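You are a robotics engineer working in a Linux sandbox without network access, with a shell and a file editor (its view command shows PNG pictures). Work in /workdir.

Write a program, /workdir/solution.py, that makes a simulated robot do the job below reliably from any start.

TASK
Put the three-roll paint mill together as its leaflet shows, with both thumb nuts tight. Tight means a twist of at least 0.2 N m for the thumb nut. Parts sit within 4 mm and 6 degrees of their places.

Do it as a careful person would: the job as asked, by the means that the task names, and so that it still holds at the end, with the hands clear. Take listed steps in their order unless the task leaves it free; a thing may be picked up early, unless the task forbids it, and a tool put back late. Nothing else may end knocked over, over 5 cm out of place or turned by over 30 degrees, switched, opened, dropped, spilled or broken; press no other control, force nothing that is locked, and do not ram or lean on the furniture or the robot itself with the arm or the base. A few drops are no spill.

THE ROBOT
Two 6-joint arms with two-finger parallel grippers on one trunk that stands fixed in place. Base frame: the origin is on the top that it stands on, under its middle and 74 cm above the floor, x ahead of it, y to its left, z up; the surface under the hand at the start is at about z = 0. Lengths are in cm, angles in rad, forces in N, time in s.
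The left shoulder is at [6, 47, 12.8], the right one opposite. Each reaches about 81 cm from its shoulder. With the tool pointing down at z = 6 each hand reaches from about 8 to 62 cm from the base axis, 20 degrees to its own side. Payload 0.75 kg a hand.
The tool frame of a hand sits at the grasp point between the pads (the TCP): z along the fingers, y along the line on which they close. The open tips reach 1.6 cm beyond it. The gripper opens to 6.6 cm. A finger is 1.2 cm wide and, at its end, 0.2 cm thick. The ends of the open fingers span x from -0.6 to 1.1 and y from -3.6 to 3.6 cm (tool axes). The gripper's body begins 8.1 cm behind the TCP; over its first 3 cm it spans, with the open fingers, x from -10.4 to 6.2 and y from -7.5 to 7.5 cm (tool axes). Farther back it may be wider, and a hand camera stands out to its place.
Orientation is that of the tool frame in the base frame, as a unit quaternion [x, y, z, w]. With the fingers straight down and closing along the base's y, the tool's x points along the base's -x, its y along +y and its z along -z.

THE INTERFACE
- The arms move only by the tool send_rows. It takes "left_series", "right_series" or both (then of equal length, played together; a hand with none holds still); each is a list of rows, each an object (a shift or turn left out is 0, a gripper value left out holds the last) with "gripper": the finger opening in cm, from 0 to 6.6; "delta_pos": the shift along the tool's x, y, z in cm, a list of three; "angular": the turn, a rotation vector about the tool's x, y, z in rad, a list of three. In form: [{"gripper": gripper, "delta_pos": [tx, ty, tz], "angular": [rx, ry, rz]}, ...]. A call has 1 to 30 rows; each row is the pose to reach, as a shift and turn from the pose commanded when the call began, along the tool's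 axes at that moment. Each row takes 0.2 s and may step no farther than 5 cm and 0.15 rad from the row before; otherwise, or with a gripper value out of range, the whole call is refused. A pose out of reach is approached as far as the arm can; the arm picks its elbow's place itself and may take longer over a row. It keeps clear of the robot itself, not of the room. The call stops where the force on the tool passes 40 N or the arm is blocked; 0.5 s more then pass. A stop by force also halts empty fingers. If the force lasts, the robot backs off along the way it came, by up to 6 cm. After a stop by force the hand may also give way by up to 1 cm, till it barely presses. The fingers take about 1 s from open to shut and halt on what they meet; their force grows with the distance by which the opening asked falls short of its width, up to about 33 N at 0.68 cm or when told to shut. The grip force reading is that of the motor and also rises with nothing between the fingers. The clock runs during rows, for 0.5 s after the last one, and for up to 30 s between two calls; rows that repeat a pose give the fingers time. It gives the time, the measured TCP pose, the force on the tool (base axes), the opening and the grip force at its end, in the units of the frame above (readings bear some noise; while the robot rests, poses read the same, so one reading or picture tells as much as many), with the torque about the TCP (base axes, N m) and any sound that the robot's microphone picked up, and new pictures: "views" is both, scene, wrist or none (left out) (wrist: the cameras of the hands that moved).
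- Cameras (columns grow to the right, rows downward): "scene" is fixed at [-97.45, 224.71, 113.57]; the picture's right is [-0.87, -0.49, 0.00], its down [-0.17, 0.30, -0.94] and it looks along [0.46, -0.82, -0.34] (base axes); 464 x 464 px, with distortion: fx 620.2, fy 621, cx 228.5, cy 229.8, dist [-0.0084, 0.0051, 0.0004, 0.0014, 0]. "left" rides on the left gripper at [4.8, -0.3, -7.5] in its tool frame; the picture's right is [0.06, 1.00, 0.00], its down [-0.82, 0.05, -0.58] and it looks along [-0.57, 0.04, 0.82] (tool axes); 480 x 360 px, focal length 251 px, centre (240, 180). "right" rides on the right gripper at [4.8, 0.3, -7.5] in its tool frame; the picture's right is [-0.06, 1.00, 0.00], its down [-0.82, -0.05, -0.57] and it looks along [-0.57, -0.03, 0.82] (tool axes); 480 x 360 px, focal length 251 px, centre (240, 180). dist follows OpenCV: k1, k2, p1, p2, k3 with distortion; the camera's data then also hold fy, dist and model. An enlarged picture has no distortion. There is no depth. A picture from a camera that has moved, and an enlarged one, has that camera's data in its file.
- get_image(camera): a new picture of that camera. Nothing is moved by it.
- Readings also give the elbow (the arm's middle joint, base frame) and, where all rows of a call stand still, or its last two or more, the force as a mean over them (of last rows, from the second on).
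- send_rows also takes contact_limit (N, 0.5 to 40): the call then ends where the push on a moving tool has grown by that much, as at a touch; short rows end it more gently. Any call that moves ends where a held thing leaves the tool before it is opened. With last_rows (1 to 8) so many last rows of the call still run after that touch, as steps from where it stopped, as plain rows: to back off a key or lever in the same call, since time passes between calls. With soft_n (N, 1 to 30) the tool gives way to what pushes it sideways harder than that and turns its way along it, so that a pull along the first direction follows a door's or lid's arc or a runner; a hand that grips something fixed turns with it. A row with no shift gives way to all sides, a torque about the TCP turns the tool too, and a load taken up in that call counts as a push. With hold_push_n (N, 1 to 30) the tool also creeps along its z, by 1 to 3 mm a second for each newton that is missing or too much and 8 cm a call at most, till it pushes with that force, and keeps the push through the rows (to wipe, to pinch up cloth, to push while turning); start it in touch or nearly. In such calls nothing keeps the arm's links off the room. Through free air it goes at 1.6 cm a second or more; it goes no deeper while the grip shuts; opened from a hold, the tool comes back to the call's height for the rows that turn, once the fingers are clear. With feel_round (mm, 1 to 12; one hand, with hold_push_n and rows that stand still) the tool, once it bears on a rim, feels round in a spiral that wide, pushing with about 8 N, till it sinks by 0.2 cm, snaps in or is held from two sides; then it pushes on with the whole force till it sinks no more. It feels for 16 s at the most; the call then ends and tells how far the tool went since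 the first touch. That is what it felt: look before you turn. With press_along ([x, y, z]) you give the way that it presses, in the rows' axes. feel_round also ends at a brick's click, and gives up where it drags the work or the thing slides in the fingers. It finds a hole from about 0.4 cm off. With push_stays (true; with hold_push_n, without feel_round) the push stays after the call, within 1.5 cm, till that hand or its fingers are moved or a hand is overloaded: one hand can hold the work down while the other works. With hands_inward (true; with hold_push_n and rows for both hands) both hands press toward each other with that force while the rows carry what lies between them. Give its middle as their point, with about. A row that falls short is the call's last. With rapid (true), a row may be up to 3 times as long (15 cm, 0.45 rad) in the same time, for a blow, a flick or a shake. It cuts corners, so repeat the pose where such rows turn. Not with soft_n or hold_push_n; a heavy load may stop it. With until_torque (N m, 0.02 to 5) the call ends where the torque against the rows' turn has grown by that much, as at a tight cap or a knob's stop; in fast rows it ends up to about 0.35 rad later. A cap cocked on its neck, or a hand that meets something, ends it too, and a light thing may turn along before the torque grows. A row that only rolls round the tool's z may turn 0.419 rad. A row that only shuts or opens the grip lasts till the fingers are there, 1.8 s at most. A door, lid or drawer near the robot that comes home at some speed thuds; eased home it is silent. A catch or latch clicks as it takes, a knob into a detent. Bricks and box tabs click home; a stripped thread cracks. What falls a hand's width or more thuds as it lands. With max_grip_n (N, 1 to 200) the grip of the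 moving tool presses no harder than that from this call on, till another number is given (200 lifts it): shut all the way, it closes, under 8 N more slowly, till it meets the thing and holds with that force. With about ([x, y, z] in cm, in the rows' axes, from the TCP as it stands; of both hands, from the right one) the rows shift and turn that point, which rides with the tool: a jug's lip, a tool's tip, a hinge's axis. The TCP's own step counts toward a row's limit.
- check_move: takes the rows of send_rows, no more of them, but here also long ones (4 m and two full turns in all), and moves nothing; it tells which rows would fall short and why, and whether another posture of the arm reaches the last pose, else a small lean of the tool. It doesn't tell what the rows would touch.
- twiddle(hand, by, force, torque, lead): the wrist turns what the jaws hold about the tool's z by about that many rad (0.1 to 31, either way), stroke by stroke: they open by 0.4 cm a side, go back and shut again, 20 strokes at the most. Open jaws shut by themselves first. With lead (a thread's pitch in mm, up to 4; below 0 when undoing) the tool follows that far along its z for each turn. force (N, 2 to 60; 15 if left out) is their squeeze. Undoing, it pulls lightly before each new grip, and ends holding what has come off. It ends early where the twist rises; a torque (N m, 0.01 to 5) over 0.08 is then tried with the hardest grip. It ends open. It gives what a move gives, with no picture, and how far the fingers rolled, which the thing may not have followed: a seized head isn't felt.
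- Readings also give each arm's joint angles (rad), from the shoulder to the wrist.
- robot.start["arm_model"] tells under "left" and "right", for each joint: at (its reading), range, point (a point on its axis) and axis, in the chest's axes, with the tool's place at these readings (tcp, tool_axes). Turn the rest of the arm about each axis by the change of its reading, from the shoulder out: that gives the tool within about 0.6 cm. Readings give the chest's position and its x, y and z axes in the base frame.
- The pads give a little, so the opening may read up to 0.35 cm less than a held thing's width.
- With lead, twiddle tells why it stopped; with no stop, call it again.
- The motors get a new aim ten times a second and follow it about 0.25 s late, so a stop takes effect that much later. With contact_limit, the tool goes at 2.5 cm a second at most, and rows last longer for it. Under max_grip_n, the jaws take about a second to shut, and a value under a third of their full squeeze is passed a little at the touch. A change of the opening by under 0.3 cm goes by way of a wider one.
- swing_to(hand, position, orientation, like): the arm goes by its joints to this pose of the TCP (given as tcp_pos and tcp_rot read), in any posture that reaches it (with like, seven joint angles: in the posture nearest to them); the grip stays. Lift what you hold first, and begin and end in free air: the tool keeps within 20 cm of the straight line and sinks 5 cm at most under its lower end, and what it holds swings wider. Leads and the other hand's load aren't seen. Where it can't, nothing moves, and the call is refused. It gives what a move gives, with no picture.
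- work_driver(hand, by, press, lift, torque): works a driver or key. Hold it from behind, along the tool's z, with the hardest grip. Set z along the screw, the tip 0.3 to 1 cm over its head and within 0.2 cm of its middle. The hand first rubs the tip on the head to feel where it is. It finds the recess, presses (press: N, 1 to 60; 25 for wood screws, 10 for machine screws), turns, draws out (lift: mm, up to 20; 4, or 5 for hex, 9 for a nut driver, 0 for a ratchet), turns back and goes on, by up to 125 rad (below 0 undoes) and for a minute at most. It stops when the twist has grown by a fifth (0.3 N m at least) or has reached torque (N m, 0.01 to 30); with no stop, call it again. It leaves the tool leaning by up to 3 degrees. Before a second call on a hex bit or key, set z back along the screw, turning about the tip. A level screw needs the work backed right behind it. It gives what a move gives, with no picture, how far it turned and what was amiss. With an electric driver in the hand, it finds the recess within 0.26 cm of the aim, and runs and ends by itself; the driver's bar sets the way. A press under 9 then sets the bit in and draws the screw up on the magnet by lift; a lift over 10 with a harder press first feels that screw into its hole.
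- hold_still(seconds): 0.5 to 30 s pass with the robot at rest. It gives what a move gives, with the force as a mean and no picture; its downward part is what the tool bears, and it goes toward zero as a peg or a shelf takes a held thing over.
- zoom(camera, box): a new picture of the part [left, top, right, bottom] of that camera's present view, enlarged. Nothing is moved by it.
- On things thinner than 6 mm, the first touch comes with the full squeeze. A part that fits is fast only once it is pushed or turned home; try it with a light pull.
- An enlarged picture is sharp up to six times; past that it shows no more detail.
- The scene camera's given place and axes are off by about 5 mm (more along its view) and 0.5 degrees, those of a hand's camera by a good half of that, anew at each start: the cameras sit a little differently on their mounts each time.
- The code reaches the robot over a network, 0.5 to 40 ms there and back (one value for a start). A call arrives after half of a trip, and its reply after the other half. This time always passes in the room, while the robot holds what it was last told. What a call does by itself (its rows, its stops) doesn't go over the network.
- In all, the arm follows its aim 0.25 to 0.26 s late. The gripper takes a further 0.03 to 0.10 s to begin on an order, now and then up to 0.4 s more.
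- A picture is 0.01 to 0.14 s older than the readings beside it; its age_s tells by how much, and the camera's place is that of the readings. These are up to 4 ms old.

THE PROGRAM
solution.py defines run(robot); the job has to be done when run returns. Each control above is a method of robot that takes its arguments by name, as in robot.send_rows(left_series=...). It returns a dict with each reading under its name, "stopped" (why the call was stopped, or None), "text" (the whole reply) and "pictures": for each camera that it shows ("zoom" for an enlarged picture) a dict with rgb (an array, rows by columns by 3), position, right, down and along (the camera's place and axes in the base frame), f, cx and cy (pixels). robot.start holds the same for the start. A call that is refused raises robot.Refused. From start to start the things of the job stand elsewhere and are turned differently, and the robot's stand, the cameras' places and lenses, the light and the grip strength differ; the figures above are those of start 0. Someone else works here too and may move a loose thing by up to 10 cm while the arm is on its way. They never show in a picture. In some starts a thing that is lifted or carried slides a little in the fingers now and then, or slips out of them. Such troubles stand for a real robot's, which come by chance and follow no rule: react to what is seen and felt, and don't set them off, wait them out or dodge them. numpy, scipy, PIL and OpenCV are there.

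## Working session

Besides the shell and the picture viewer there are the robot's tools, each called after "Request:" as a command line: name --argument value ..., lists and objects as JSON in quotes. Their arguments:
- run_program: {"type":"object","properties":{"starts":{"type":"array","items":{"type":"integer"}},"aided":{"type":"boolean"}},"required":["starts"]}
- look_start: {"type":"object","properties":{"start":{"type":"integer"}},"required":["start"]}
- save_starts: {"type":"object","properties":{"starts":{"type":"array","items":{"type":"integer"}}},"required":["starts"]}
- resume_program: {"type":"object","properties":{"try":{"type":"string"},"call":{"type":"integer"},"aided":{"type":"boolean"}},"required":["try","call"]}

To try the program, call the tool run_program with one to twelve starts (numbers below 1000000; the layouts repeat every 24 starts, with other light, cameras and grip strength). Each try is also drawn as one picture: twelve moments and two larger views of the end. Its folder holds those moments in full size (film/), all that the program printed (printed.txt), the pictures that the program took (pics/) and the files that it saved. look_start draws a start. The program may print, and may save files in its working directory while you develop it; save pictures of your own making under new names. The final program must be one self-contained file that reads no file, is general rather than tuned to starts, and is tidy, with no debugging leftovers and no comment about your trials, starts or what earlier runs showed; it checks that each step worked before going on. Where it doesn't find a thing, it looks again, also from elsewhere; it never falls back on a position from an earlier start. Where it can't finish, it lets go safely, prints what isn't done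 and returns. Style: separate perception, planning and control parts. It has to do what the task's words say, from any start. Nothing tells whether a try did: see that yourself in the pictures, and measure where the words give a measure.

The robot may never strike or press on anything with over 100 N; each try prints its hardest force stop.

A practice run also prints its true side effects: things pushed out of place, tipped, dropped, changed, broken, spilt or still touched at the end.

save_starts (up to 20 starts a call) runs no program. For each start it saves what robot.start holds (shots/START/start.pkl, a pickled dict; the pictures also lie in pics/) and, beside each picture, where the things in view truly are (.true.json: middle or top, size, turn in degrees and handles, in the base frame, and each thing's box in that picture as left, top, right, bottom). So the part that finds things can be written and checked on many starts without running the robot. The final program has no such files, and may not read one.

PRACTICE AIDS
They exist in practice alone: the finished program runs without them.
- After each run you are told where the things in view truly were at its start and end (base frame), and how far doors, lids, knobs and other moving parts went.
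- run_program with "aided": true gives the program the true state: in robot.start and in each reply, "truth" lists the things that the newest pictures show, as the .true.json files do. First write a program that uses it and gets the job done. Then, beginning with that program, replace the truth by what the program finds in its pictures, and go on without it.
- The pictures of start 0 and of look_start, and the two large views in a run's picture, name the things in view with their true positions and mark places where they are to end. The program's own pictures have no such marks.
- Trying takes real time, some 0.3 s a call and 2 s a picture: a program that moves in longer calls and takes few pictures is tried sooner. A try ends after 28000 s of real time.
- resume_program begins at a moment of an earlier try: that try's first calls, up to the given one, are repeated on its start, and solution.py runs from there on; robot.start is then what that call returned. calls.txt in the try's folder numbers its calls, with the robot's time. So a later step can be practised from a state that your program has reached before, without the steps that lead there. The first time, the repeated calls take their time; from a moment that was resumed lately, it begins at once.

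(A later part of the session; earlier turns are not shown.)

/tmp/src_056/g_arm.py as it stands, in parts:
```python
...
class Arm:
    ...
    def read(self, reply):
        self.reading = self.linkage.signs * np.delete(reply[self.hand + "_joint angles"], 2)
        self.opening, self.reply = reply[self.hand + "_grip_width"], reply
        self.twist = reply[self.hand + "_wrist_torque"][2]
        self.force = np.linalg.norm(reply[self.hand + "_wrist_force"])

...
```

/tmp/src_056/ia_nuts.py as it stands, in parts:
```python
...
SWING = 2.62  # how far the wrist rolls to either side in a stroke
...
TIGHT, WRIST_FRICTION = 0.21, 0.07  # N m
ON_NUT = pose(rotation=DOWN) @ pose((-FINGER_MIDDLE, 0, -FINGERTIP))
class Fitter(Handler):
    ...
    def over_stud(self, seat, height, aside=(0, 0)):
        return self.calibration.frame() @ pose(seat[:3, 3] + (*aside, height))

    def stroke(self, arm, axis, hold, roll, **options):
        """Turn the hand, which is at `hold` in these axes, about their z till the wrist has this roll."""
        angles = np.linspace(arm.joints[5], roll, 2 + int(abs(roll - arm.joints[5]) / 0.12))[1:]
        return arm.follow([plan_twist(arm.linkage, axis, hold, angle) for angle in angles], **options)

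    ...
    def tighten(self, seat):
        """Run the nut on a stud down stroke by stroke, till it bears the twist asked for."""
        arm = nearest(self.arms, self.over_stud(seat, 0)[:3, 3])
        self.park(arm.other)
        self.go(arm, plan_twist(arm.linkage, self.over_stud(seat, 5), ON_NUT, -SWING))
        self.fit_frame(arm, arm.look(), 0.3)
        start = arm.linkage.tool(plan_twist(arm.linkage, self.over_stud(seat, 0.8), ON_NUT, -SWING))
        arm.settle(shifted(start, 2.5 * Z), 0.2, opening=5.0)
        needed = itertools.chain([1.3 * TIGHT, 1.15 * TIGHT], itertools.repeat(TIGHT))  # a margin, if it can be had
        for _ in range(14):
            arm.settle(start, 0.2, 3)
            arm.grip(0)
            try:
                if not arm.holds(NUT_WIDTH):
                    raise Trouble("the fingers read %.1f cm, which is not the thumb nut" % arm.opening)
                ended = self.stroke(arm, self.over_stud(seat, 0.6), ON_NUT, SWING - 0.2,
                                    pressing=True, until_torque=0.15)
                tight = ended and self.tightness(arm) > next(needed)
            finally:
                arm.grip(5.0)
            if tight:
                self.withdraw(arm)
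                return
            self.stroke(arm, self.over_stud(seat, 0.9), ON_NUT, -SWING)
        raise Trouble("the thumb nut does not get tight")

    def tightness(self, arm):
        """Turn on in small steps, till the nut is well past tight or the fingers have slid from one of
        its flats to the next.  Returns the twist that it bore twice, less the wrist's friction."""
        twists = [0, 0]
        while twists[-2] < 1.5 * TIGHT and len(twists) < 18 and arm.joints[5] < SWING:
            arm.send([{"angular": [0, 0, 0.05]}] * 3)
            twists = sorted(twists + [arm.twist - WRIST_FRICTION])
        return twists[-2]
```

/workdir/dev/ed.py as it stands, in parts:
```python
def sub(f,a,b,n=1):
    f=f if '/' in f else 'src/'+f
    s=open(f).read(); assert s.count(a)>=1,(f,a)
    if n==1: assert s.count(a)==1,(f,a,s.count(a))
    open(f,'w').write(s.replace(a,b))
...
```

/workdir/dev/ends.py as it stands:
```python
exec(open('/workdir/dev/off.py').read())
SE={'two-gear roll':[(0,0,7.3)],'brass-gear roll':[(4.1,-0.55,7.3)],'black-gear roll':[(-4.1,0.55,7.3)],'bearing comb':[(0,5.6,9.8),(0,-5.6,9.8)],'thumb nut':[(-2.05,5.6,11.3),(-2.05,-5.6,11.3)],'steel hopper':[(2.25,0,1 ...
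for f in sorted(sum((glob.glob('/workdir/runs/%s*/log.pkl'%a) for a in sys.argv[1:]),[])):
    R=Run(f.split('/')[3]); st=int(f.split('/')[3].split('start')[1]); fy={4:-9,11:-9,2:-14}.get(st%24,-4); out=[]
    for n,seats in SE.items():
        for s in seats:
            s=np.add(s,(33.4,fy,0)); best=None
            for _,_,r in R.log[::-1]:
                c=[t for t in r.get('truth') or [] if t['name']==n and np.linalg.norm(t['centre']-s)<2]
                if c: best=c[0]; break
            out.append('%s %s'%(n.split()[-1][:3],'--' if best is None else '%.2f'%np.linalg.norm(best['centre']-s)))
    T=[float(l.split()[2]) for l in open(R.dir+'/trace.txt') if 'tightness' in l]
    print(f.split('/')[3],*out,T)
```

Request:
run_program --starts '[139,123,130,143]' --aided true

```text
start 139: the program ran to its end; ended at 1413 s after 844 calls; force stops 0; side effects: none; picture: runs/057_start139/film.png
truly, at the start (base frame, cm): two-gear roll middle [12.6, 15.6, 2.3], turned -136.0 degrees; brass-gear roll middle [27.7, 17.0, 3.4], turned -90.0 degrees; black-gear roll middle [42.2, 26.9, 2.0], turned -129.0 degrees; bearing comb middle [48.1, 6.4, 1.9], turned -7.0 degrees; bearing comb middle [21.5, -16.4, 1.9], turned -149.0 degrees; steel hopper middle [42.9, -24.8, 2.0], turned -77.0 degrees; steel apron chute middle [38.7, -49.1, 0.9], turned -8.0 degrees; roll mill crank middle [33.4, -34.0, 5.1], turned 90.0 degrees; thumb nut middle [36.2, -38.2, 0.8], turned 10.0 degrees; thumb nut middle [49.8, -25.1, 0.8], turned -99.0 degrees; piston middle [32.4, 32.5, 4.1], turned -90.0 degrees; leaflet middle [63.7, -9.2, 13.3], turned -87.0 degrees; palm knob middle [23.9, 34.0, 1.2], turned 90.0 degrees; steel barrel middle [33.4, 40.5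, 3.1], turned -90.0 degrees
truly, at the end (base frame, cm): two-gear roll middle [33.4, -4.0, 7.3], turned -90.0 degrees; brass-gear roll middle [37.5, -4.6, 7.3], turned -90.0 degrees; black-gear roll middle [29.3, -3.6, 7.3], turned -90.0 degrees; bearing comb middle [33.3, 1.6, 9.8], turned -90.0 degrees; bearing comb middle [33.4, -9.5, 9.8], turned -90.0 degrees; steel hopper middle [35.6, -3.9, 11.5], turned 90.0 degrees; steel apron chute middle [23.4, -3.7, 4.9], turned -90.0 degrees; roll mill crank middle [41.4, -15.2, 5.1], turned 100.0 degrees; thumb nut middle [31.3, -9.6, 11.3], turned 70.0 degrees; thumb nut middle [31.3, 1.6, 11.3], turned 33.0 degrees; piston middle [32.4, 32.5, 4.1], turned -90.0 degrees; palm knob middle [23.9, 34.0, 1.2], turned 90.0 degrees; leaflet middle [59.8, 53.0, 13.3], turned -90.0 degrees
150 Trouble: stopped in row 13 (left hand): the held thing left the tool
183 Trouble: the fingers read 0.0 cm, which is not the brass-gear roll
844 The mill is put together and both nuts are tight.
844 cpu 88

start 123: the program ran to its end; ended at 1495 s after 893 calls; force stops 0; side effects: none; picture: runs/057_start123/film.png
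truly, at the start (base frame, cm): two-gear roll middle [34.9, 17.5, 3.4], turned -90.0 degrees; brass-gear roll middle [19.6, 8.4, 2.3], turned 63.0 degrees; black-gear roll middle [32.9, -5.2, 3.2], turned 166.0 degrees; bearing comb middle [35.6, -20.7, 1.9], turned 9.0 degrees; bearing comb middle [15.9, -27.7, 1.9], turned 70.0 degrees; steel hopper middle [49.0, -26.3, 2.0], turned 120.0 degrees; steel apron chute middle [48.2, -45.5, 0.9], turned -119.0 degrees; roll mill crank middle [33.4, -34.0, 5.1], turned 90.0 degrees; thumb nut middle [17.6, -7.4, 0.8], turned 0.0 degrees; thumb nut middle [21.9, -40.8, 0.8], turned 137.0 degrees; steel barrel middle [33.4, 40.5, 3.1], turned -90.0 degrees; leaflet middle [59.8, 53.0, 13.3], turned -90.0 degrees; piston middle [32.4, 32.5, 4.1], turned -90.0 degrees; brass screw cap middle [24.4, 41.0, 0.8], turned 90.0 degrees; palm knob middle [23.9, 34.0, 1.2], turned 90.0 degrees; tube socket middle [40.9, 72.0, 2.1], turned -90.0 degrees
truly, at the end (base frame, cm): two-gear roll middle [33.4, -4.1, 7.3], turned -90.0 degrees; brass-gear roll middle [37.5, -4.5, 7.3], turned -90.0 degrees; black-gear roll middle [29.3, -3.3, 7.3], turned -90.0 degrees; bearing comb middle [33.4, 1.6, 9.8], turned -90.0 degrees; bearing comb middle [33.4, -9.6, 9.8], turned -90.0 degrees; steel hopper middle [35.6, -4.1, 11.5], turned -90.0 degrees; steel apron chute middle [23.4, -4.0, 4.9], turned -90.0 degrees; roll mill crank middle [41.4, -15.2, 5.1], turned 99.0 degrees; thumb nut middle [31.3, 1.6, 11.3], turned 44.0 degrees; thumb nut middle [31.3, -9.6, 11.3], turned -35.0 degrees; steel barrel middle [33.4, 40.5, 3.1], turned -90.0 degrees; brass screw cap middle [24.4, 41.0, 0.8], turned 90.0 degrees; piston middle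 [32.4, 32.5, 4.1], turned -90.0 degrees; palm knob middle [23.9, 34.0, 1.2], turned 90.0 degrees; leaflet middle [59.8, 53.0, 13.3], turned -90.0 degrees; yoke middle [33.4, 72.8, 1.6], turned -90.0 degrees
704 Trouble: stopped in row 10 (right hand): the held thing left the tool
729 Trouble: the hopper does not show where it was
893 The mill is put together and both nuts are tight.
893 cpu 125

start 130: the program ran to its end; ended at 1448 s after 880 calls; force stops 1, the hardest at 40 N; side effects: none; picture: runs/057_start130/film.png
truly, at the start (base frame, cm): two-gear roll middle [43.0, 26.2, 2.3], turned 167.0 degrees; brass-gear roll middle [20.4, 13.5, 2.3], turned 78.0 degrees; black-gear roll middle [34.8, -2.4, 3.2], turned 12.0 degrees; bearing comb middle [40.2, -36.7, 1.9], turned -14.0 degrees; bearing comb middle [33.3, -48.4, 1.9], turned -104.0 degrees; steel hopper middle [42.2, -21.4, 2.0], turned 19.0 degrees; steel apron chute middle [63.1, -39.4, 0.9], turned 138.0 degrees; roll mill crank middle [33.4, -34.0, 5.1], turned 90.0 degrees; thumb nut middle [49.6, -30.2, 0.8], turned -77.0 degrees; thumb nut middle [25.2, -38.3, 0.8], turned 168.0 degrees; steel barrel middle [33.4, 40.5, 3.1], turned -90.0 degrees; leaflet middle [59.8, 53.0, 13.3], turned -90.0 degrees; piston middle [32.4, 32.5, 4.1], turned -90.0 degrees; brass screw cap middle [24.4, 41.0, 0.8], turned 90.0 degrees; palm knob middle [23.9, 34.0, 1.2], turned 90.0 degrees; tube socket middle [40.9, 72.0, 2.1], turned -90.0 degrees
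truly, at the end (base frame, cm): two-gear roll middle [33.4, -3.9, 7.3], turned -90.0 degrees; brass-gear roll middle [37.5, -4.5, 7.3], turned -90.0 degrees; black-gear roll middle [29.3, -3.5, 7.3], turned -90.0 degrees; bearing comb middle [33.4, 1.7, 9.8], turned -90.0 degrees; bearing comb middle [33.3, -9.6, 9.8], turned -90.0 degrees; steel hopper middle [35.7, -4.0, 11.5], turned -90.0 degrees; steel apron chute middle [23.4, -3.9, 4.9], turned -90.0 degrees; roll mill crank middle [41.4, -15.4, 5.1], turned 80.0 degrees; thumb nut middle [31.4, 1.6, 11.3], turned -125.0 degrees; thumb nut middle [31.3, -9.6, 11.3], turned 112.0 degrees; steel barrel middle [33.4, 40.5, 3.1], turned -90.0 degrees; brass screw cap middle [24.4, 41.0, 0.8], turned 90.0 degrees; piston middle [32.4, 32.5, 4.1], turned -90.0 degrees; palm knob middle [23.9, 34.0, 1.2], turned 90.0 degrees; leaflet middle [59.8, 53.0, 13.3], turned -90.0 degrees; yoke middle [33.4, 72.8, 1.6], turned -90.0 degrees
538 Trouble: stopped in row 3 (left hand): the force on the tool passed its limit at 40 N (the readings are from after the stop)
880 The mill is put together and both nuts are tight.
880 cpu 79

start 143: the program ran to its end; ended at 1313 s after 787 calls; force stops 0; side effects: none; picture: runs/057_start143/film.png
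truly, at the start (base frame, cm): two-gear roll middle [34.9, 17.5, 3.4], turned -90.0 degrees; brass-gear roll middle [13.5, 5.6, 2.3], turned -74.0 degrees; black-gear roll middle [52.7, -5.5, 2.0], turned -74.0 degrees; bearing comb middle [13.9, -11.5, 1.9], turned 20.0 degrees; bearing comb middle [18.7, -27.0, 1.9], turned -162.0 degrees; steel hopper middle [47.6, -24.7, 2.0], turned 96.0 degrees; steel apron chute middle [50.3, -41.2, 0.9], turned -5.0 degrees; roll mill crank middle [33.4, -34.0, 5.1], turned 90.0 degrees; thumb nut middle [21.3, -43.3, 0.8], turned -151.0 degrees; thumb nut middle [28.8, -40.0, 0.8], turned -146.0 degrees; steel barrel middle [33.4, 40.5, 3.1], turned -90.0 degrees; brass screw cap middle [24.4, 41.0, 0.8], turned 90.0 degrees; piston middle [32.4, 32.5, 4.1], turned -90.0 degrees; palm knob middle [23.9, 34.0, 1.2], turned 90.0 degrees; brass nozzle middle [23.9, 69.2, 2.9], turned -90.0 degrees; leaflet middle [59.7, 53.0, 13.3], turned -90.0 degrees
truly, at the end (base frame, cm): two-gear roll middle [33.4, -4.1, 7.3], turned -90.0 degrees; brass-gear roll middle [37.5, -4.5, 7.3], turned -90.0 degrees; black-gear roll middle [29.3, -3.6, 7.3], turned -90.0 degrees; bearing comb middle [33.4, 1.5, 9.8], turned -90.0 degrees; bearing comb middle [33.4, -9.6, 9.8], turned -89.0 degrees; steel hopper middle [35.7, -4.0, 11.5], turned 90.0 degrees; steel apron chute middle [23.4, -3.9, 4.9], turned -90.0 degrees; roll mill crank middle [41.4, -15.2, 5.1], turned 102.0 degrees; thumb nut middle [31.4, -9.6, 11.3], turned 24.0 degrees; thumb nut middle [31.3, 1.6, 11.3], turned 166.0 degrees; steel barrel middle [33.4, 40.5, 3.1], turned -90.0 degrees; brass screw cap middle [24.4, 41.0, 0.8], turned 90.0 degrees; piston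 middle [32.4, 32.5, 4.1], turned -90.0 degrees; palm knob middle [23.9, 34.0, 1.2], turned 90.0 degrees; leaflet middle [59.7, 53.0, 13.3], turned -90.0 degrees
787 The mill is put together and both nuts are tight.
787 cpu 71
```

```bash
cd /workdir && python3 dev/ends.py 057; awk '$1>=505 && $1<=575' runs/057_start130/trace.txt | cut -c1-260; cat dev/d.py; python3 dev/d.py 057_start130 522 545 | cut -c1-250
```

```text
057_start123 rol 0.10 rol 0.05 rol 0.15 com 0.00 com 0.00 nut 0.05 nut 0.05 hop 0.11 chu 0.00 cra 0.00 [0.36, 0.33]
057_start130 rol 0.10 rol 0.05 rol 0.05 com 0.10 com 0.10 nut 0.05 nut 0.05 hop 0.05 chu 0.10 cra 0.20 [0.32, 0.29]
057_start139 rol 0.00 rol 0.05 rol 0.15 com 0.10 com 0.10 nut 0.05 nut 0.05 hop 0.11 chu 0.30 cra 0.00 [0.36, 0.37]
057_start143 rol 0.10 rol 0.05 rol 0.15 com 0.10 com 0.00 nut 0.05 nut 0.05 hop 0.05 chu 0.10 cra 0.00 [0.44, 0.34]
509    stroke h0.6 q6 2.42 [ 0.1  -0.05  0.03] w 2.44 T 0.13 [5.2, -11.4, 0.0]
518    stroke h0.6 q6 2.42 [-0.03 -0.05  0.13] w 2.29 T 0.1 [2.1, -6.3, -1.2]
527    stroke h0.6 q6 2.42 [ 0.1  -0.07  0.05] w 2.44 T 0.07 [4.6, -6.8, 0.2]
538 >>> Trouble: stopped in row 3 (left hand): the force on the tool passed its limit at 40 N (the readings are from after the stop)
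544    frame True s0.65 n266 d[-0.01  0.01 -0.02] [ 0.  0. -0.]
546    measure s0.63 n136 d[-0.03  0.04  0.19] [0.2 1.  0. ] a1.00 [30.69  1.74 11.32] y-120 true [31.4, 1.6, 11.3] y-124 t0
546    misfit left 0.19 across 0.05 angle 1.0
549    frame True s0.73 n189 d[ 0.03 -0.02  0.02] [-0.1 -0.1  0.1]
553    STOP stopped in row 4 (left hand): the torque grew by the amount  [3.2, -5.8, 4.7]
553    stroke h0.6 q6 -2.41 [-0.03 -0.05  0.13] w 2.29 T -0.28 [3.2, -5.8, 4.7]
555   tightness 0.32 [(0.39, 2.29), (0.39, 2.32)]
562    frame True s0.65 n269 d[ 0.03  0.05 -0.02] [ 0.1 -0.   0. ]
564    measure s0.60 n133 d[-0.02  0.06  0.12] [1.  0.7 0. ] a1.00 [30.71  1.75 11.25] y-120 true [31.4, 1.6, 11.3] y-125 t0
564    misfit left 0.12 across 0.07 angle 1.2
564 >>> In place: thumb nut
564 CHECKPOINT 6 call 564
572   refind thumb nut True [0.74] [ 24.54 -37.97   0.82] y-90 up [0. 0. 1.] moved 0.2 true [25.2, -38.3, 0.8] y168 t0
572    misfit left -10.31 across 29.04 angle 0.2
572 TAKE thumb nut right slant 0 at [0.  0.  0.3] open 4.5600000000000005 cost 0.3 out [[0.0, 0.0, 5.0]]
exec(open('/workdir/dev/off.py').read())
def dump(run,calls):
    R=Run(run)
    for i in calls:
        n,kw,r=R.log[i]
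        h=[h for h in('left','right') if h+'_series' in kw]
        if not h: print(i,n); continue
        h=h[0]; print(i,h,len(kw[h+'_series']),'last',np.round(kw[h+'_series'][-1].get('delta_pos',[0]),2),np.round(kw[h+'_series'][-1].get('angular',[0]),2),'pos',r[h+'_tcp_pos'],'q',r[h+'_joint angles'],'elb',r[h+'_elbow'],'F',r[h+'_wrist_force'],'T',r[h+'_wrist_torque'],(r['stopped'] or '')[:150])
dump(sys.argv[1],range(int(sys.argv[2]),int(sys.argv[3])+1))
522 left 3 last [0.01 0.1  0.  ] [-0.   -0.   -0.24] pos [31.01, 1.84, 13.18] q [1.04, 0.574, 0.0, 1.051, 0.066, 1.499, 2.635] elb [16.8, 28.6, 34.7] F [4.9, -6.6, -0.8] T [-0.01, 0.04, -0.03] 
523 left 2 last [-0.09  0.04  0.14] [ 0. -0.  0.] pos [31.01, 1.83, 13.0] q [1.04, 0.574, 0.0, 1.056, 0.066, 1.492, 2.635] elb [16.8, 28.6, 34.7] F [6.3, -10.1, 2.0] T [0.03, 0.1, -0.09] 
524 left 3 last [0] [0] pos [30.97, 1.84, 13.01] q [1.042, 0.572, 0.0, 1.061, 0.063, 1.489, 2.637] elb [16.71, 28.7, 34.8] F [5.6, -8.4, 0.4] T [0.04, 0.22, -0.14] 
525 left 20 last [ 0.75 -0.31  1.08] [-0.02  0.01  2.35] pos [31.23, 1.22, 12.95] q [1.04, 0.604, 0.0, 1.009, 0.07, 1.513, 0.295] elb [17.09, 28.09, 34.09] F [-3.5, 3.9, 0.2] T [-0.21, 0.03, 0.08] 
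526 left 20 last [ 0.88 -0.28 -0.89] [-0.02 -0.01  2.35] pos [30.6, 1.46, 12.92] q [1.051, 0.576, 0.0, 1.058, 0.066, 1.487, -2.051] elb [16.6, 28.5, 34.7] F [5.1, -6.8, 0.7] T [-0.28, -0.01, 0.11] 
527 left 4 last [ 0.44 -0.34 -0.04] [-0.    0.    0.34] pos [30.63, 1.62, 12.89] q [1.047, 0.571, 0.0, 1.066, 0.068, 1.48, -2.405] elb [16.61, 28.62, 34.8] F [4.6, -6.8, 0.2] T [-0.1, -0.02, 0.07] 
528 left 3 last [0] [0] pos [30.58, 1.7, 12.91] q [1.047, 0.571, 0.0, 1.066, 0.068, 1.485, -2.41] elb [16.61, 28.62, 34.8] F [1.8, -5.2, 0.4] T [-0.08, -0.05, 0.12] 
529 left 20 last [0.97 0.37 0.61] [ 0.01  0.01 -2.36] pos [31.26, 1.05, 13.04] q [1.044, 0.607, 0.0, 0.998, 0.065, 1.515, -0.065] elb [17.11, 28.01, 33.99] F [2.4, -4.2, 2.1] T [0.12, 0.02, -0.11] 
530 left 20 last [ 0.82 -0.23 -0.91] [ 0.02 -0.01 -2.34] pos [31.05, 1.88, 13.21] q [1.04, 0.572, 0.0, 1.054, 0.065, 1.494, 2.285] elb [16.8, 28.7, 34.8] F [5.0, -7.8, 0.6] T [0.0, 0.04, -0.09] 
531 left 4 last [0.02 0.14 0.01] [-0.   -0.   -0.35] pos [30.95, 1.9, 13.2] q [1.04, 0.569, 0.0, 1.058, 0.065, 1.496, 2.634] elb [16.7, 28.69, 34.92] F [4.9, -8.6, 0.3] T [0.03, 0.07, -0.07] 
532 left 2 last [-0.06 -0.05  1.45] [-0.01 -0.02 -0.  ] pos [30.93, 1.92, 12.89] q [1.04, 0.571, 0.0, 1.068, 0.066, 1.485, 2.641] elb [16.71, 28.69, 34.79] F [-1.9, 3.7, 0.5] T [-0.05, -0.1, 0.0] 
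533 left 2 last [ 0.19 -0.06 -0.57] [0.   0.01 0.02] pos [30.93, 1.91, 13.09] q [1.04, 0.576, 0.0, 1.051, 0.066, 1.503, 2.635] elb [16.8, 28.61, 34.7] F [-5.7, 8.9, -2.0] T [-0.1, -0.02, 0.09] 
534 left 3 last [0] [0] pos [30.97, 1.76, 13.1] q [1.042, 0.578, 0.0, 1.049, 0.066, 1.497, 2.634] elb [16.8, 28.61, 34.7] F [-3.6, 7.1, 0.0] T [-0.17, -0.08, 0.05] 
535 left 20 last [ 0.48 -0.27  0.21] [-0.  -0.   2.4] pos [31.14, 1.26, 13.06] q [1.042, 0.599, 0.0, 1.014, 0.068, 1.511, 0.239] elb [17.01, 28.21, 34.21] F [-3.2, 5.6, 0.6] T [-0.1, 0.13, 0.22] 
536 left 20 last [ 0.77  0.18 -0.93] [-0.02 -0.01  2.4 ] pos [32.33, 1.37, 13.08] q [1.03, 0.578, 0.0, 1.049, 0.047, 1.449, -2.161] elb [16.99, 28.7, 34.69] F [18.7, -27.3, -3.6] T [0.37, -0.03, 0.24] 
537 left 3 last [ 0.01 -0.09 -0.  ] [-0.    0.    0.24] pos [32.44, 1.1, 13.11] q [1.03, 0.576, 0.0, 1.052, 0.051, 1.429, -2.398] elb [16.99, 28.7, 34.69] F [0.8, -3.2, 2.0] T [-0.1, -0.05, -0.02] stopped in row 3 (left hand): the force on the tool p
538 left 3 last [0] [0] pos [32.52, 1.11, 13.16] q [1.028, 0.576, 0.0, 1.049, 0.049, 1.431, -2.398] elb [16.99, 28.7, 34.69] F [1.3, -2.6, 1.1] T [0.14, 0.02, -0.08] 
539 left 3 last [-0.02  0.22 -2.83] [-0.01  0.01  0.  ] pos [32.43, 1.35, 14.85] q [1.028, 0.571, 0.0, 1.005, 0.047, 1.491, -2.396] elb [16.9, 28.82, 34.81] F [1.0, -0.5, -3.1] T [-0.06, -0.06, -0.1] 
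540 left 3 last [0] [0] pos [32.45, 1.29, 15.03] q [1.028, 0.569, 0.0, 1.0, 0.047, 1.492, -2.396] elb [16.9, 28.91, 34.91] F [2.2, -3.3, -1.0] T [-0.03, 0.01, -0.09] 
541 right 3 last [0] [0] pos [33.94, -47.88, 31.6] q [-0.04, -0.237, 0.0, 1.531, 0.012, 1.829, 0.024] elb [4.69, -46.89, 43.4] F [1.2, -0.2, -0.8] T [0.03, 0.01, -0.02] 
542 left 20 last [-1.55  0.36 -5.8 ] [ 0.1  -0.   -1.98] pos [30.89, 2.03, 21.82] q [1.04, 0.604, 0.0, 0.709, 0.066, 1.806, -0.391] elb [17.09, 28.09, 34.1] F [0.7, 0.5, 0.7] T [0.12, -0.01, -0.06] 
543 left 5 last [ 0.38 -0.4  -1.37] [ 0.    0.01 -0.4 ] pos [30.56, 2.34, 23.19] q [1.042, 0.613, 0.0, 0.648, 0.07, 1.868, 0.009] elb [17.21, 27.89, 33.91] F [3.3, -4.8, 3.2] T [0.11, -0.02, -0.09] 
544 get_image
545 get_image
```

```bash
cd /workdir && awk '$1>=690 && $1<=760' runs/057_start123/trace.txt | cut -c1-260; echo; awk '$1>=140 && $1<=230' runs/057_start139/trace.txt | cut -c1-260
```

```text
690    measure s0.71 n1033 d[-0.07  0.17  0.06] [ 0.5  0.2 -0.1] a0.55 [ 49.11 -26.08   2.14] y119 true [49.0, -26.3, 2.0] y120 t0
693    measure s0.73 n1106 d[-0.03 -0.02  0.01] [-0.2  0.1  0. ] a0.34 [ 49.12 -26.04   2.14] y119 true [49.0, -26.3, 2.0] y120 t0
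703    held s0.86 n454 d[ 0.01  0.04 -0.05] [-0.2 -0.2  0.1] w 4.48 [ 48.86 -26.09   6.78] y120 true [48.8, -26.4, 6.7] y120 t0
704 >>> Trouble: stopped in row 10 (right hand): the held thing left the tool
715   refind hopper True [0.53, 0, 0] [ 49.79 -26.59   2.05] y-63 up [-0.  0.  1.] moved 9.9 true [49.8, -26.9, 2.0] y116 t0
721   refind hopper True [0.49, 0.49, 0.39] [ 49.78 -26.56   2.09] y-63 up [0. 0. 1.] moved 0.1 true [49.8, -26.9, 2.0] y116 t0
721    misfit left -9.15 across 26.84 angle 26.2
721 TAKE hopper right slant 0 at [0.  1.5 3.1] open 6.6 cost 0.0 out [[0.0, 0.0, 5.0]]
726    measure s0.73 n1060 d[ 0.    0.02 -0.04] [-0.1  0.2  0.1] a0.81 [ 49.78 -26.54   2.05] y-63 true [49.8, -26.9, 2.0] y116 t0
729    measure s0.14 n1045 d[ 0.14 -1.01  0.58] [-1.1 -4.   0.3] a-0.76 NONE true [51.9, -31.5, 2.0] y116 t0
729 >>> Trouble: the hopper does not show where it was
737   refind hopper True [0.42, 0, 0] [ 51.98 -31.08   2.07] y-63 up [-0.  0.  1.] moved 5.0 true [51.9, -31.5, 2.0] y116 t0
737   neighbour apron chute False [0] [ 48.43 -44.94   0.99] y-118 up [0. 0. 1.] moved 0.0 true [48.2, -45.5, 0.9] y-119 t0
743   refind hopper True [0.42, 0.42, 0.34] [ 52.   -31.11   2.12] y-63 up [0. 0. 1.] moved 0.1 true [51.9, -31.5, 2.0] y116 t0
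743   neighbour apron chute False [0] [ 48.43 -44.94   0.99] y-118 up [0. 0. 1.] moved 0.0 true [48.2, -45.5, 0.9] y-119 t0
743    misfit left -9.12 across 31.88 angle 26.2
743 TAKE hopper right slant 0 at [ 0.  -1.5  3.1] open 6.6 cost 0.0 out [[0.0, 0.0, 5.0]]
747    measure s0.70 n1047 d[-0.02 -0.04  0.03] [-0.1 -0.1 -0. ] a0.36 [ 52.   -31.16   2.14] y-63 true [51.9, -31.5, 2.0] y116 t0
750    measure s0.71 n1075 d[ 0.02 -0.05 -0.01] [-0.3  0.  -0.1] a0.24 [ 52.04 -31.2    2.13] y-63 true [51.9, -31.5, 2.0] y116 t0

149    held s0.57 n205 d[ 0.    0.05 -0.25] [ 3.  -0.  -0.1] w 3.95 [27.22 17.3   7.26] y-90 true [27.5, 17.3, 7.6] y-90 t2
150 >>> Trouble: stopped in row 13 (left hand): the held thing left the tool
162   refind brass-gear roll True [0.5, 0.41] [34.43 13.57  3.47] y-87 up [0.  0.1 1. ] moved 5.1 true [34.9, 13.7, 3.4] y-87 t15
162   neighbour black-gear roll False [0] [42.04 26.58  2.06] y-129 up [-0.  0.  1.] moved 0.0 true [42.2, 26.9, 2.0] y-129 t6
168   refind brass-gear roll True [0.53, 0.43] [34.41 13.61  3.41] y-87 up [0.  0.1 1. ] moved 0.1 true [34.9, 13.7, 3.4] y-87 t15
168    misfit left -3.75 across 18.48 angle 6.6
168 TAKE brass-gear roll left slant 22 at [ 0.   -1.03 -0.62] open 6.0 cost 0.0 out [[0.0, 0.0, 5.0]]
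172    measure s0.55 n358 d[ 0.09 -0.22 -0.03] [ 0.2 -0.1  0.3] a0.97 [34.52 13.4   3.36] y-87 true [34.9, 13.7, 3.4] y-87 t15
175    measure s0.64 n351 d[ 0.07 -0.02  0.09] [-0.  -0.1  0.1] a0.78 [34.59 13.37  3.45] y-87 true [34.9, 13.7, 3.4] y-87 t15
183 >>> Trouble: the fingers read 0.0 cm, which is not the brass-gear roll
195   refind brass-gear roll True [0.5, 0.4] [34.41 13.87  3.52] y-89 up [0.  0.1 1. ] moved 0.4 true [34.9, 13.9, 3.4] y-89 t33
195    misfit left -3.64 across 18.74 angle 6.8
195 TAKE brass-gear roll left slant 21 at [ 0.   -1.03 -0.62] open 6.0 cost 0.0 out [[0.0, 0.0, 5.0]]
200    measure s0.75 n355 d[ 0.14 -0.06 -0.18] [0.1 0.  0.3] a0.97 [34.55 13.84  3.34] y-89 true [34.9, 13.9, 3.4] y-89 t33
203    measure s0.72 n405 d[0.05 0.01 0.04] [-0.1 -0.1  0.1] a0.56 [34.6  13.85  3.38] y-89 true [34.9, 13.9, 3.4] y-89 t33
213    held s0.54 n144 d[ 0.01 -0.05 -0.05] [-0.1  0.   0. ] w 3.95 [34.19 14.11  7.54] y-89 true [34.5, 14.2, 7.6] y-89 t33
216    held s0.58 n141 d[-0.02 -0.03 -0.02] [-0.2 -0.   0. ] w 3.95 [37.5  -4.77 17.49] y-90 true [38.0, -4.5, 17.5] y-90 t47
216    frame True s0.69 n118 d[-0.15 -0.04  0.05] [-0.1  0.1 -0.3]
221     unsettled 0.20 [0.08 0.07 0.33] [-0.87  0.81  0.67 -0.5   1.45  0.66]
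222    held s0.78 n143 d[0.02 0.07 0.05] [ 0.4  0.  -0.1] w 3.95 [37.16 -4.53 13.73] y-90 true [37.5, -4.4, 13.7] y-90 t47
222    frame True s0.71 n215 d[ 0.08 -0.05  0.05] [-0.  -0.1 -0.1]
222  SEAT short 1.3 [-0.87  0.81  0.68 -0.5   1.45  0.66]
226     push [0.   0.   5.59] -> [ 0.2  -0.11  5.56] [12.6, -14.2, -3.7]
227     push [-0.12  0.07  5.01] -> [ 0.09 -0.11  4.91] [13.1, -14.5, -2.7]
228     push [-0.17  0.13  4.36] -> [ 0.08 -0.09  4.31] [12.6, -13.6, -3.9]
229     push [-0.22  0.19  3.76] -> [ 0.   -0.17  4.29] [12.2, -13.4, -1.3]
```

```bash
cd /workdir && cat src/g_arm.py; cat dev/trace.py | head -90
```

```text
# ======================================================================================
# Control: one arm
# ======================================================================================


class Arm:
    """Moves one arm along paths of true joint angles.

    Friction makes each joint trail its command by up to its play, on the side it last moved to;
    that slack is tracked and added to the commands."""

    ROW_SHIFT, ROW_TURN = 4.5, 0.14
    HELD_BACK = 25.0  # more force than friction explains

    def __init__(self, robot, hand, calibration):
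        self.robot, self.hand, self.calibration, self.linkage = robot, hand, calibration, calibration.linkages[hand]
        self.other, self.slack, self.gains = None, np.zeros(6), white_balance([robot.start["pictures"][hand]])
        self.held, self.in_hand, self.width = None, None, 0.0
        self.parking = self.linkage.solve(pose(self.linkage.shoulder + (28, 0, 19), DOWN))
        self.read(robot.start)

    def read(self, reply):
        self.reading = self.linkage.signs * np.delete(reply[self.hand + "_joint angles"], 2)
        self.opening, self.reply = reply[self.hand + "_grip_width"], reply
        self.twist = reply[self.hand + "_wrist_torque"][2]
        self.force = np.linalg.norm(reply[self.hand + "_wrist_force"])

    @property
    def joints(self):
        return self.reading + self.calibration.offsets(self.hand)

    @property
    def tool(self):
        return self.linkage.tool(self.joints)

    def holds(self, width):
        """Whether the shut fingers read as they do on something this wide."""
        return max(0.1, width - 0.55) < self.opening < width + 0.35

    def load_points(self):
        return apply(self.in_hand, self.held.kind.points) if self.held else None

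    def load_scene(self):
        return [(self.held.kind.shape, self.tool @ self.in_hand)] if self.held else []

    @property
    def play(self):
        """The shoulder's play grows with its load, as the arm reaches out."""
        return np.array([4.5, np.interp(self.joints[1], (-0.3, 0.7), (7.5, 13)), 6, 2.5, 2, 4.5]) * 1e-3

    def send(self, rows, **options):
        """Play some rows.  Returns whether the torque asked for ended them; any other stop is a trouble."""
        self.read(self.robot.send_rows(**{self.hand + "_series": rows}, **options))
        stopped = self.reply["stopped"]
        if stopped:
            self.slack = np.zeros(6)
            if "until_torque" not in options or "torque" not in stopped:
                raise Trouble(stopped.split(";")[0])
        return bool(stopped)

    def follow(self, path, opening=None, pressing=False, **options):
        """Play a path of joint vectors.  Where the tool may press on something, the lag that it
        leaves is kept in mind, so that the next move takes it back."""
        play, last, aims = self.play, self.joints, []
        slack = self.slack.clip(-play, play)
        for joints in path:
            moving = np.abs(joints - last) > 8e-4
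            slack, last = np.where(moving, np.sign(joints - last) * play, slack), np.where(moving, joints, last)
            aims.append(joints - self.calibration.offsets(self.hand) + slack)
        command, steps = self.reading + self.slack, []
        for a, b in itertools.pairwise([command] + aims):
            shift, turn = gap(self.linkage.tool(a), self.linkage.tool(b))
            steps += list(np.linspace(a, b, 2 + int(max(shift / self.ROW_SHIFT, turn / self.ROW_TURN) * 1.05))[1:])
        steps += steps[-1:]
        while steps:
            origin = inv(self.linkage.tool(command))
            rows = [to_step(origin @ self.linkage.tool(joints)) for joints in steps[:20]]
            if self.send([{"delta_pos": row[:3].tolist(), "angular": row[3:].tolist(),
                           **({} if opening is None else {"gripper": opening})} for row in rows], **options):
                return True
            command, steps = steps[:20][-1], steps[20:]
        self.slack = command - self.reading if pressing else slack
        return False

    def trace(self, poses, **options):
        """Go through some poses, one in each row."""
        path = [self.linkage.solve(tool) for tool in poses]
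        if any(joints is None for joints in path):
            raise Trouble("a move leads out of the %s arm's reach" % self.hand)
        return self.follow(path, **options)

    def line(self, target, stride=1.5, **options):
        """Go straight to a pose."""
        start = self.tool
        shift, turn = gap(start, target)
        shares = np.linspace(0, 1, 2 + int(max(shift, 20 * turn) / stride))[1:]
        return self.trace([between(start, target, share) for share in shares], **options)

    def settle(self, target, tolerance, tries=5, **options):
        """Go straight to a pose in free air, and correct what is left unless something holds the tool back.
        After so many tries, twice the tolerance will do."""
        for allowed in [tolerance] * (tries - 1) + [2 * tolerance] * 4:
            self.line(target, **options)
            shift, turn = gap(self.tool, target)
            if shift < allowed and turn < 0.1 * allowed or self.force > self.HELD_BACK:
                break

    def travel(self, waypoints, stride):
        path = np.vstack([joint_line(a, b, stride) for a, b in itertools.pairwise([self.joints] + waypoints)])
        eased = [(2 * self.joints + path[0]) / 3] + list(path[:-1])
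        self.follow(eased + [(eased[-1] + 2 * path[-1]) / 3, path[-1]])

    def grip(self, opening):
        try:
            self.send([{"gripper": opening}] * 3)
        except Trouble:  # a part that has just slipped out stops one call
            self.send([{"gripper": opening}] * 3)

    def look(self, points=None, sight=None, masked=True):
        """A picture, and an enlarged one of the part of it where some points should be."""
        fingers = (finger_shape(round(self.opening, 1)), inv(self.calibration.mount(self.hand))) if masked else None
        if sight is None:
            view = View(self.robot.get_image(camera=self.hand)["pictures"][self.hand], self.gains, fingers)
            sight = Sight(self.hand, self.reading, self.calibration, view)
        if points is not None:
            whole = sight.views[0]
            size = np.array(whole.clear.shape[::-1])
            pixels = whole.project(apply(inv(sight.camera()), points)).clip(0, size)
            extent = size * np.clip((np.ptp(pixels, axis=0) + 16) / size, 0.2, 0.6).max()
            corner = ((pixels.min(0) + pixels.max(0) - extent) / 2).clip(0, size - extent).astype(int)
            steps = int(extent[0] / 4) * np.array([4, 3])
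            picture = self.robot.zoom(camera=self.hand, box=[*corner.tolist(), *(corner + steps).tolist()])
            sight.views.append(View(picture["pictures"]["zoom"], self.gains, fingers))
        return sight

    def balance(self, sights):
        """Set the camera's white balance from some sights, and return them with it applied."""
        views = [sight.views[0] for sight in sights]
        if len(views) > 2:
            self.gains = white_balance([view.picture for view in views])
        return [Sight(self.hand, sight.reading, self.calibration, View(view.picture, self.gains, view.fingers))
                for sight, view in zip(sights, views)]
import sys
def _t(name,near=None):
    L=[t for t in LOG[-1][2].get('truth') or [] if t['name']==TRUE_NAMES[name]]
    if near is not None: L.sort(key=lambda t:np.linalg.norm(np.array(t['centre'])-near))
    return ('%s y%d t%d'%(L[0]['centre'],L[0]['yaw'],L[0]['tilt']) if L else '-')
def _call(): return len(LOG)-1+BASE[0]
BASE=[0]; OUT=open('trace.txt','w',buffering=1)
def say(*a): print('%d'%_call(),*a,file=OUT)
_print=print
def print(*a,**k):
    if 'file' not in k:
        say('>>>',*a)
        if not str(a[0]).startswith('In place'): _print(_call(),*a,**k)
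    else: _print(*a,**k)
def wrap_method(cls,name,after=None,before=None):
    f=getattr(cls,name)
    def g(self,*a,**k):
        b=before(self,*a,**k) if before else None
        r=f(self,*a,**k)
        if after: after(self,r,b,*a,**k)
        return r
    setattr(cls,name,g)
def yawof(k,p): return wrap(heading(p)-(np.pi/2 if k is not CRANK else -np.pi/2))/DEG
LAST=[None]
_seek=seek_shape
def seek_shape(shape,guess,cov,views,others=(),**kw):
    f=_seek(shape,guess,cov,views,others,**kw); LAST[0]=(shape,guess,f,others,f.place.copy()); return f
def lastfit(tag):
    shape,guess,f,others,pl=LAST[0]; d=to_step(inv(guess@pose(shape.centre))@pl@pose(shape.centre))
    names={k.shape:k.name for k in LEAFLET_ORDER}; names.update({FRAME:'frame',POST:'post',RACK:'rack'})
    note('fit',tag2=tag,shape=names.get(shape),guess=guess,place=pl,others=[(names[s],p) for s,p in others if s in names],**VIEW[0])
    return 's%.2f n%d d%s %s'%(f.score,f.count,d[:3],np.degrees(d[3:]).round(1))
VIEW=[None]
def _looked(arm,s,b,*a,**k):
    s.call=len(LOG)-len(s.views); VIEW[0]=dict(call=s.call,nviews=len(s.views),gains=arm.gains,opening=arm.opening,mount=arm.calibration.mount(arm.hand),camera=s.camera())
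wrap_method(Arm,'look',_looked)
def _sent(arm,r,b,*a,**k):
    if r: say('   STOP',arm.reply['stopped'][:60],arm.reply[arm.hand+'_wrist_force'])
    for key,v in arm.reply.items():
        if key not in START[0] and key not in ('truth','pictures') and 'allow a turn' not in key and 'mean' not in key and not key.startswith('stop'): say('   NOTE',key[:80],str(v)[:90])
wrap_method(Arm,'send',_sent)
wrap_method(Cell,'fit_frame',lambda c,r,b,arm,s,least=0.45,seen_at=None: least<0.4 and say('   frame',r,lastfit('frame')))
wrap_method(Cell,'survey',lambda c,r,b,*a,**k: say('SURVEY',len(c.world.fixtures),[(t.kind.name[:5],t.centre.round().tolist()) for t in c.world.loose()],c.calibration.state[:3]))
def _refind(c,r,b,th,sights,reach):
    if reach==16 or not r or gap(b,th.place)[0]>1.5: say('  refind' if reach==16 else '  neighbour',th.kind.name,r,MERIT[-1-th.handled*(1+(th.kind in FALLEN_PATTERNS)):],th.centre,'y%d'%yawof(th.kind,th.place),'up',th.place[2,:3].round(1),'moved %.1f'%gap(b,th.place)[0],'true',_t(th.kind.name,th.centre))
MERIT=[0]
wrap_method(Pattern,'search',lambda p,r,b,*a,**k: MERIT.append(round(float(r.merit),2) if r else 0))
wrap_method(Cell,'refind',_refind,lambda c,th,*a: th.place.copy())
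wrap_method(Handler,'measure',lambda c,p,b,arm,th,d: say('   measure',lastfit('measure'),'a%.2f'%AGREE[0],*(['NONE','true',_t(th.kind.name,th.centre)] if p is None else [apply(p,th.kind.shape.centre),'y%d'%yawof(th.kind,p),'true',_t(th.kind.name,apply(p,th.kind.shape.centre))])))
AGREE=[0]; wrap_method(Sight,'agreement',lambda s,r,b,*a: AGREE.__setitem__(0,r[0]))
def _held(c,r,b,arm,d,swung=False):
    k=arm.held.kind; p=arm.tool@arm.in_hand; e=apply(p,k.shape.centre); say('   held',lastfit('held'),'w',arm.opening,e,'y%d'%yawof(k,p),'true',_t(k.name,e))
wrap_method(Handler,'fit_held',_held)
wrap_method(Handler,'take',None,lambda c,th,t: say('TAKE',th.kind.name,t.arm.hand,'slant %d'%(slant(th.place@t.grip.tool)/DEG),'at',apply(t.grip.tool,(0.4,0,1.6)),'open',t.opening,'cost %.1f'%t.cost,'out',np.array(t.way_out).round(1).tolist()))
wrap_method(Handler,'push_home',None,lambda c,arm,seat,short: say(' SEAT short %.1f'%short,arm.joints))
wrap_method(Arm,'settle',lambda arm,r,b,t,tol,*a,**k: gap(arm.tool,t)[0]>1.5*tol and say('    unsettled %.2f'%tol,(arm.tool-t)[:3,3],arm.joints))
wrap_method(Handler,'set_down',None,lambda c,arm,p: say(' SET DOWN',p[:3,3],'up',p[2,:3].round(1),'slant %d'%(slant(p@inv(arm.in_hand))/DEG)))
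wrap_method(Handler,'misfit',lambda c,r,b,*a: say('   misfit left %.2f across %.2f angle %.1f'%(r[0],r[1],r[2]/DEG)))
AIM=[None]
wrap_method(Handler,'feel_in',lambda *a: AIM.__setitem__(0,None),lambda c,arm,aim,*a: AIM.__setitem__(0,aim))
wrap_method(Job,'recover',None,lambda c: AIM.__setitem__(0,None))
wrap_method(Arm,'trace',lambda arm,r,b,poses,**k: AIM[0] is not None and say('    rub' if len(poses)>5 else '    push',(poses[-1]@arm.in_hand-AIM[0])[:3,3],'->',(arm.tool@arm.in_hand-AIM[0])[:3,3],arm.reply[arm.hand+'_wrist_force']))
wrap_method(Fitter,'stroke',lambda c,r,b,arm,axis,hold,roll,**k: k and say('   stroke h%.1f'%(axis[2,3]-COMB_TOP),'q6 %.2f'%arm.joints[5],(arm.tool@inv(hold)-axis)[:3,3],'w',arm.opening,'T',arm.twist,arm.reply[arm.hand+'_wrist_force']))
wrap_method(Fitter,'tightness',lambda c,r,b,arm: say('  tightness %.2f'%r,[(x[2][arm.hand+'_wrist_torque'][2],x[2][arm.hand+'_grip_width']) for x in LOG[b:]]),lambda c,arm: len(LOG))
def _ck(c,kind,seat=None):
    n=sum(t.seat is not None for t in c.world.things); w=c.world
    if any(a.held for a in c.arms) or (n,kind) in DONE: return
    DONE.add((n,kind))
    pickle.dump(dict(v2=1,start=START[0],state=c.calibration.state,cov=c.calibration.covariance,post=w.fixtures.get(POST),leaf=w.fixtures.get(LEAFLET),rack=w.fixtures.get(RACK),clutter=w.clutter.__dict__,
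        things=[(t.kind.name,t.place,t.seat) for t in w.things],arms=[(a.slack,a.reply,a.gains) for a in c.arms],call=_call()),open(f'ck{n}{"" if kind else "c"}.pkl','wb'))
    say('CHECKPOINT',n,'call',_call())
Job.ATTEMPTS=6
DONE=set(); START=[None]
wrap_method(Job,'mount',None,_ck); wrap_method(Job,'clear_frame',None,lambda c:_ck(c,None))
def restore(robot,path):
    d=pickle.load(open('/workdir/runs/'+path+'.pkl','rb')); robot.start=START[0]=d['start']; c=Job(robot); BASE[0]=d['call']; w=c.world
    c.calibration.state,c.calibration.covariance=d['state'],d['cov']; w.frame_found=True; w.fixtures={s:p for s,p in ((POST,d['post']),(LEAFLET,d['leaf']),(RACK,d.get('rack'))) if p is not None}; w.clutter=Clutter.__new__(Clutter); w.clutter.__dict__=d['clutter']; w.clutter.field=w.clutter.field if d.get('v2') else w.clutter.distances(w.clutter.field<0)
    for n,p,s in d['things']:
        t=Thing([k for k in LEAFLET_ORDER if k.name==n][0],p); t.seat=s; w.things.append(t)
    for a,(sl,rep,g) in zip(c.arms,d['arms']): a.slack=sl; a.read(rep); a.gains=g
    return c
_run=run
@recorded
def run(robot):
    START[0]=robot.start; _run(robot)
```

```bash
cd /workdir && cp -r src /tmp/src_057 && python3 - <<'E'
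exec(open('dev/ed.py').read())
sub('src/ia_nuts.py','''                ended = self.stroke(arm, self.over_stud(seat, 0.6), ON_NUT, SWING - 0.2,
                                    pressing=True, until_torque=0.15)
                tight = ended and self.tightness(arm) > next(needed)
''','''                tight = self.run_down(arm, seat) and self.tightness(arm) > next(needed)
''')
sub('src/ia_nuts.py','''    def tightness(self, arm):''','''    def run_down(self, arm, seat):
        """Turn the gripped nut by one stroke, unless its twist rises before.  Returns whether it does."""
        return any(self.stroke(arm, self.over_stud(seat, 0.6), ON_NUT, roll, pressing=True, until_torque=0.15)
                   or arm.twist > TIGHT for roll in np.linspace(-SWING, SWING - 0.2, 4)[1:])

    def tightness(self, arm):''')
E
sed -n 38,78p src/ia_nuts.py; sed -i 's/^SEED=1/SEED=2/' dev/x_drop.py; python3 dev/build.py rec trace x_drop
```

```text
    def tighten(self, seat):
        """Run the nut on a stud down stroke by stroke, till it bears the twist asked for."""
        arm = nearest(self.arms, self.over_stud(seat, 0)[:3, 3])
        self.park(arm.other)
        self.go(arm, plan_twist(arm.linkage, self.over_stud(seat, 5), ON_NUT, -SWING))
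        self.fit_frame(arm, arm.look(), 0.3)
        start = arm.linkage.tool(plan_twist(arm.linkage, self.over_stud(seat, 0.8), ON_NUT, -SWING))
        arm.settle(shifted(start, 2.5 * Z), 0.2, opening=5.0)
        needed = itertools.chain([1.3 * TIGHT, 1.15 * TIGHT], itertools.repeat(TIGHT))  # a margin, if it can be had
        for _ in range(14):
            arm.settle(start, 0.2, 3)
            arm.grip(0)
            try:
                if not arm.holds(NUT_WIDTH):
                    raise Trouble("the fingers read %.1f cm, which is not the thumb nut" % arm.opening)
                tight = self.run_down(arm, seat) and self.tightness(arm) > next(needed)
            finally:
                arm.grip(5.0)
            if tight:
                self.withdraw(arm)
                return
            self.stroke(arm, self.over_stud(seat, 0.9), ON_NUT, -SWING)
        raise Trouble("the thumb nut does not get tight")

    def run_down(self, arm, seat):
        """Turn the gripped nut by one stroke, unless its twist rises before.  Returns whether it does."""
        return any(self.stroke(arm, self.over_stud(seat, 0.6), ON_NUT, roll, pressing=True, until_torque=0.15)
                   or arm.twist > TIGHT for roll in np.linspace(-SWING, SWING - 0.2, 4)[1:])

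    def tightness(self, arm):
        """Turn on in small steps, till the nut is well past tight or the fingers have slid from one of
        its flats to the next.  Returns the twist that it bore twice, less the wrist's friction."""
        twists = [0, 0]
        while twists[-2] < 1.5 * TIGHT and len(twists) < 18 and arm.joints[5] < SWING:
            arm.send([{"angular": [0, 0, 0.05]}] * 3)
            twists = sorted(twists + [arm.twist - WRIST_FRICTION])
        return twists[-2]
```

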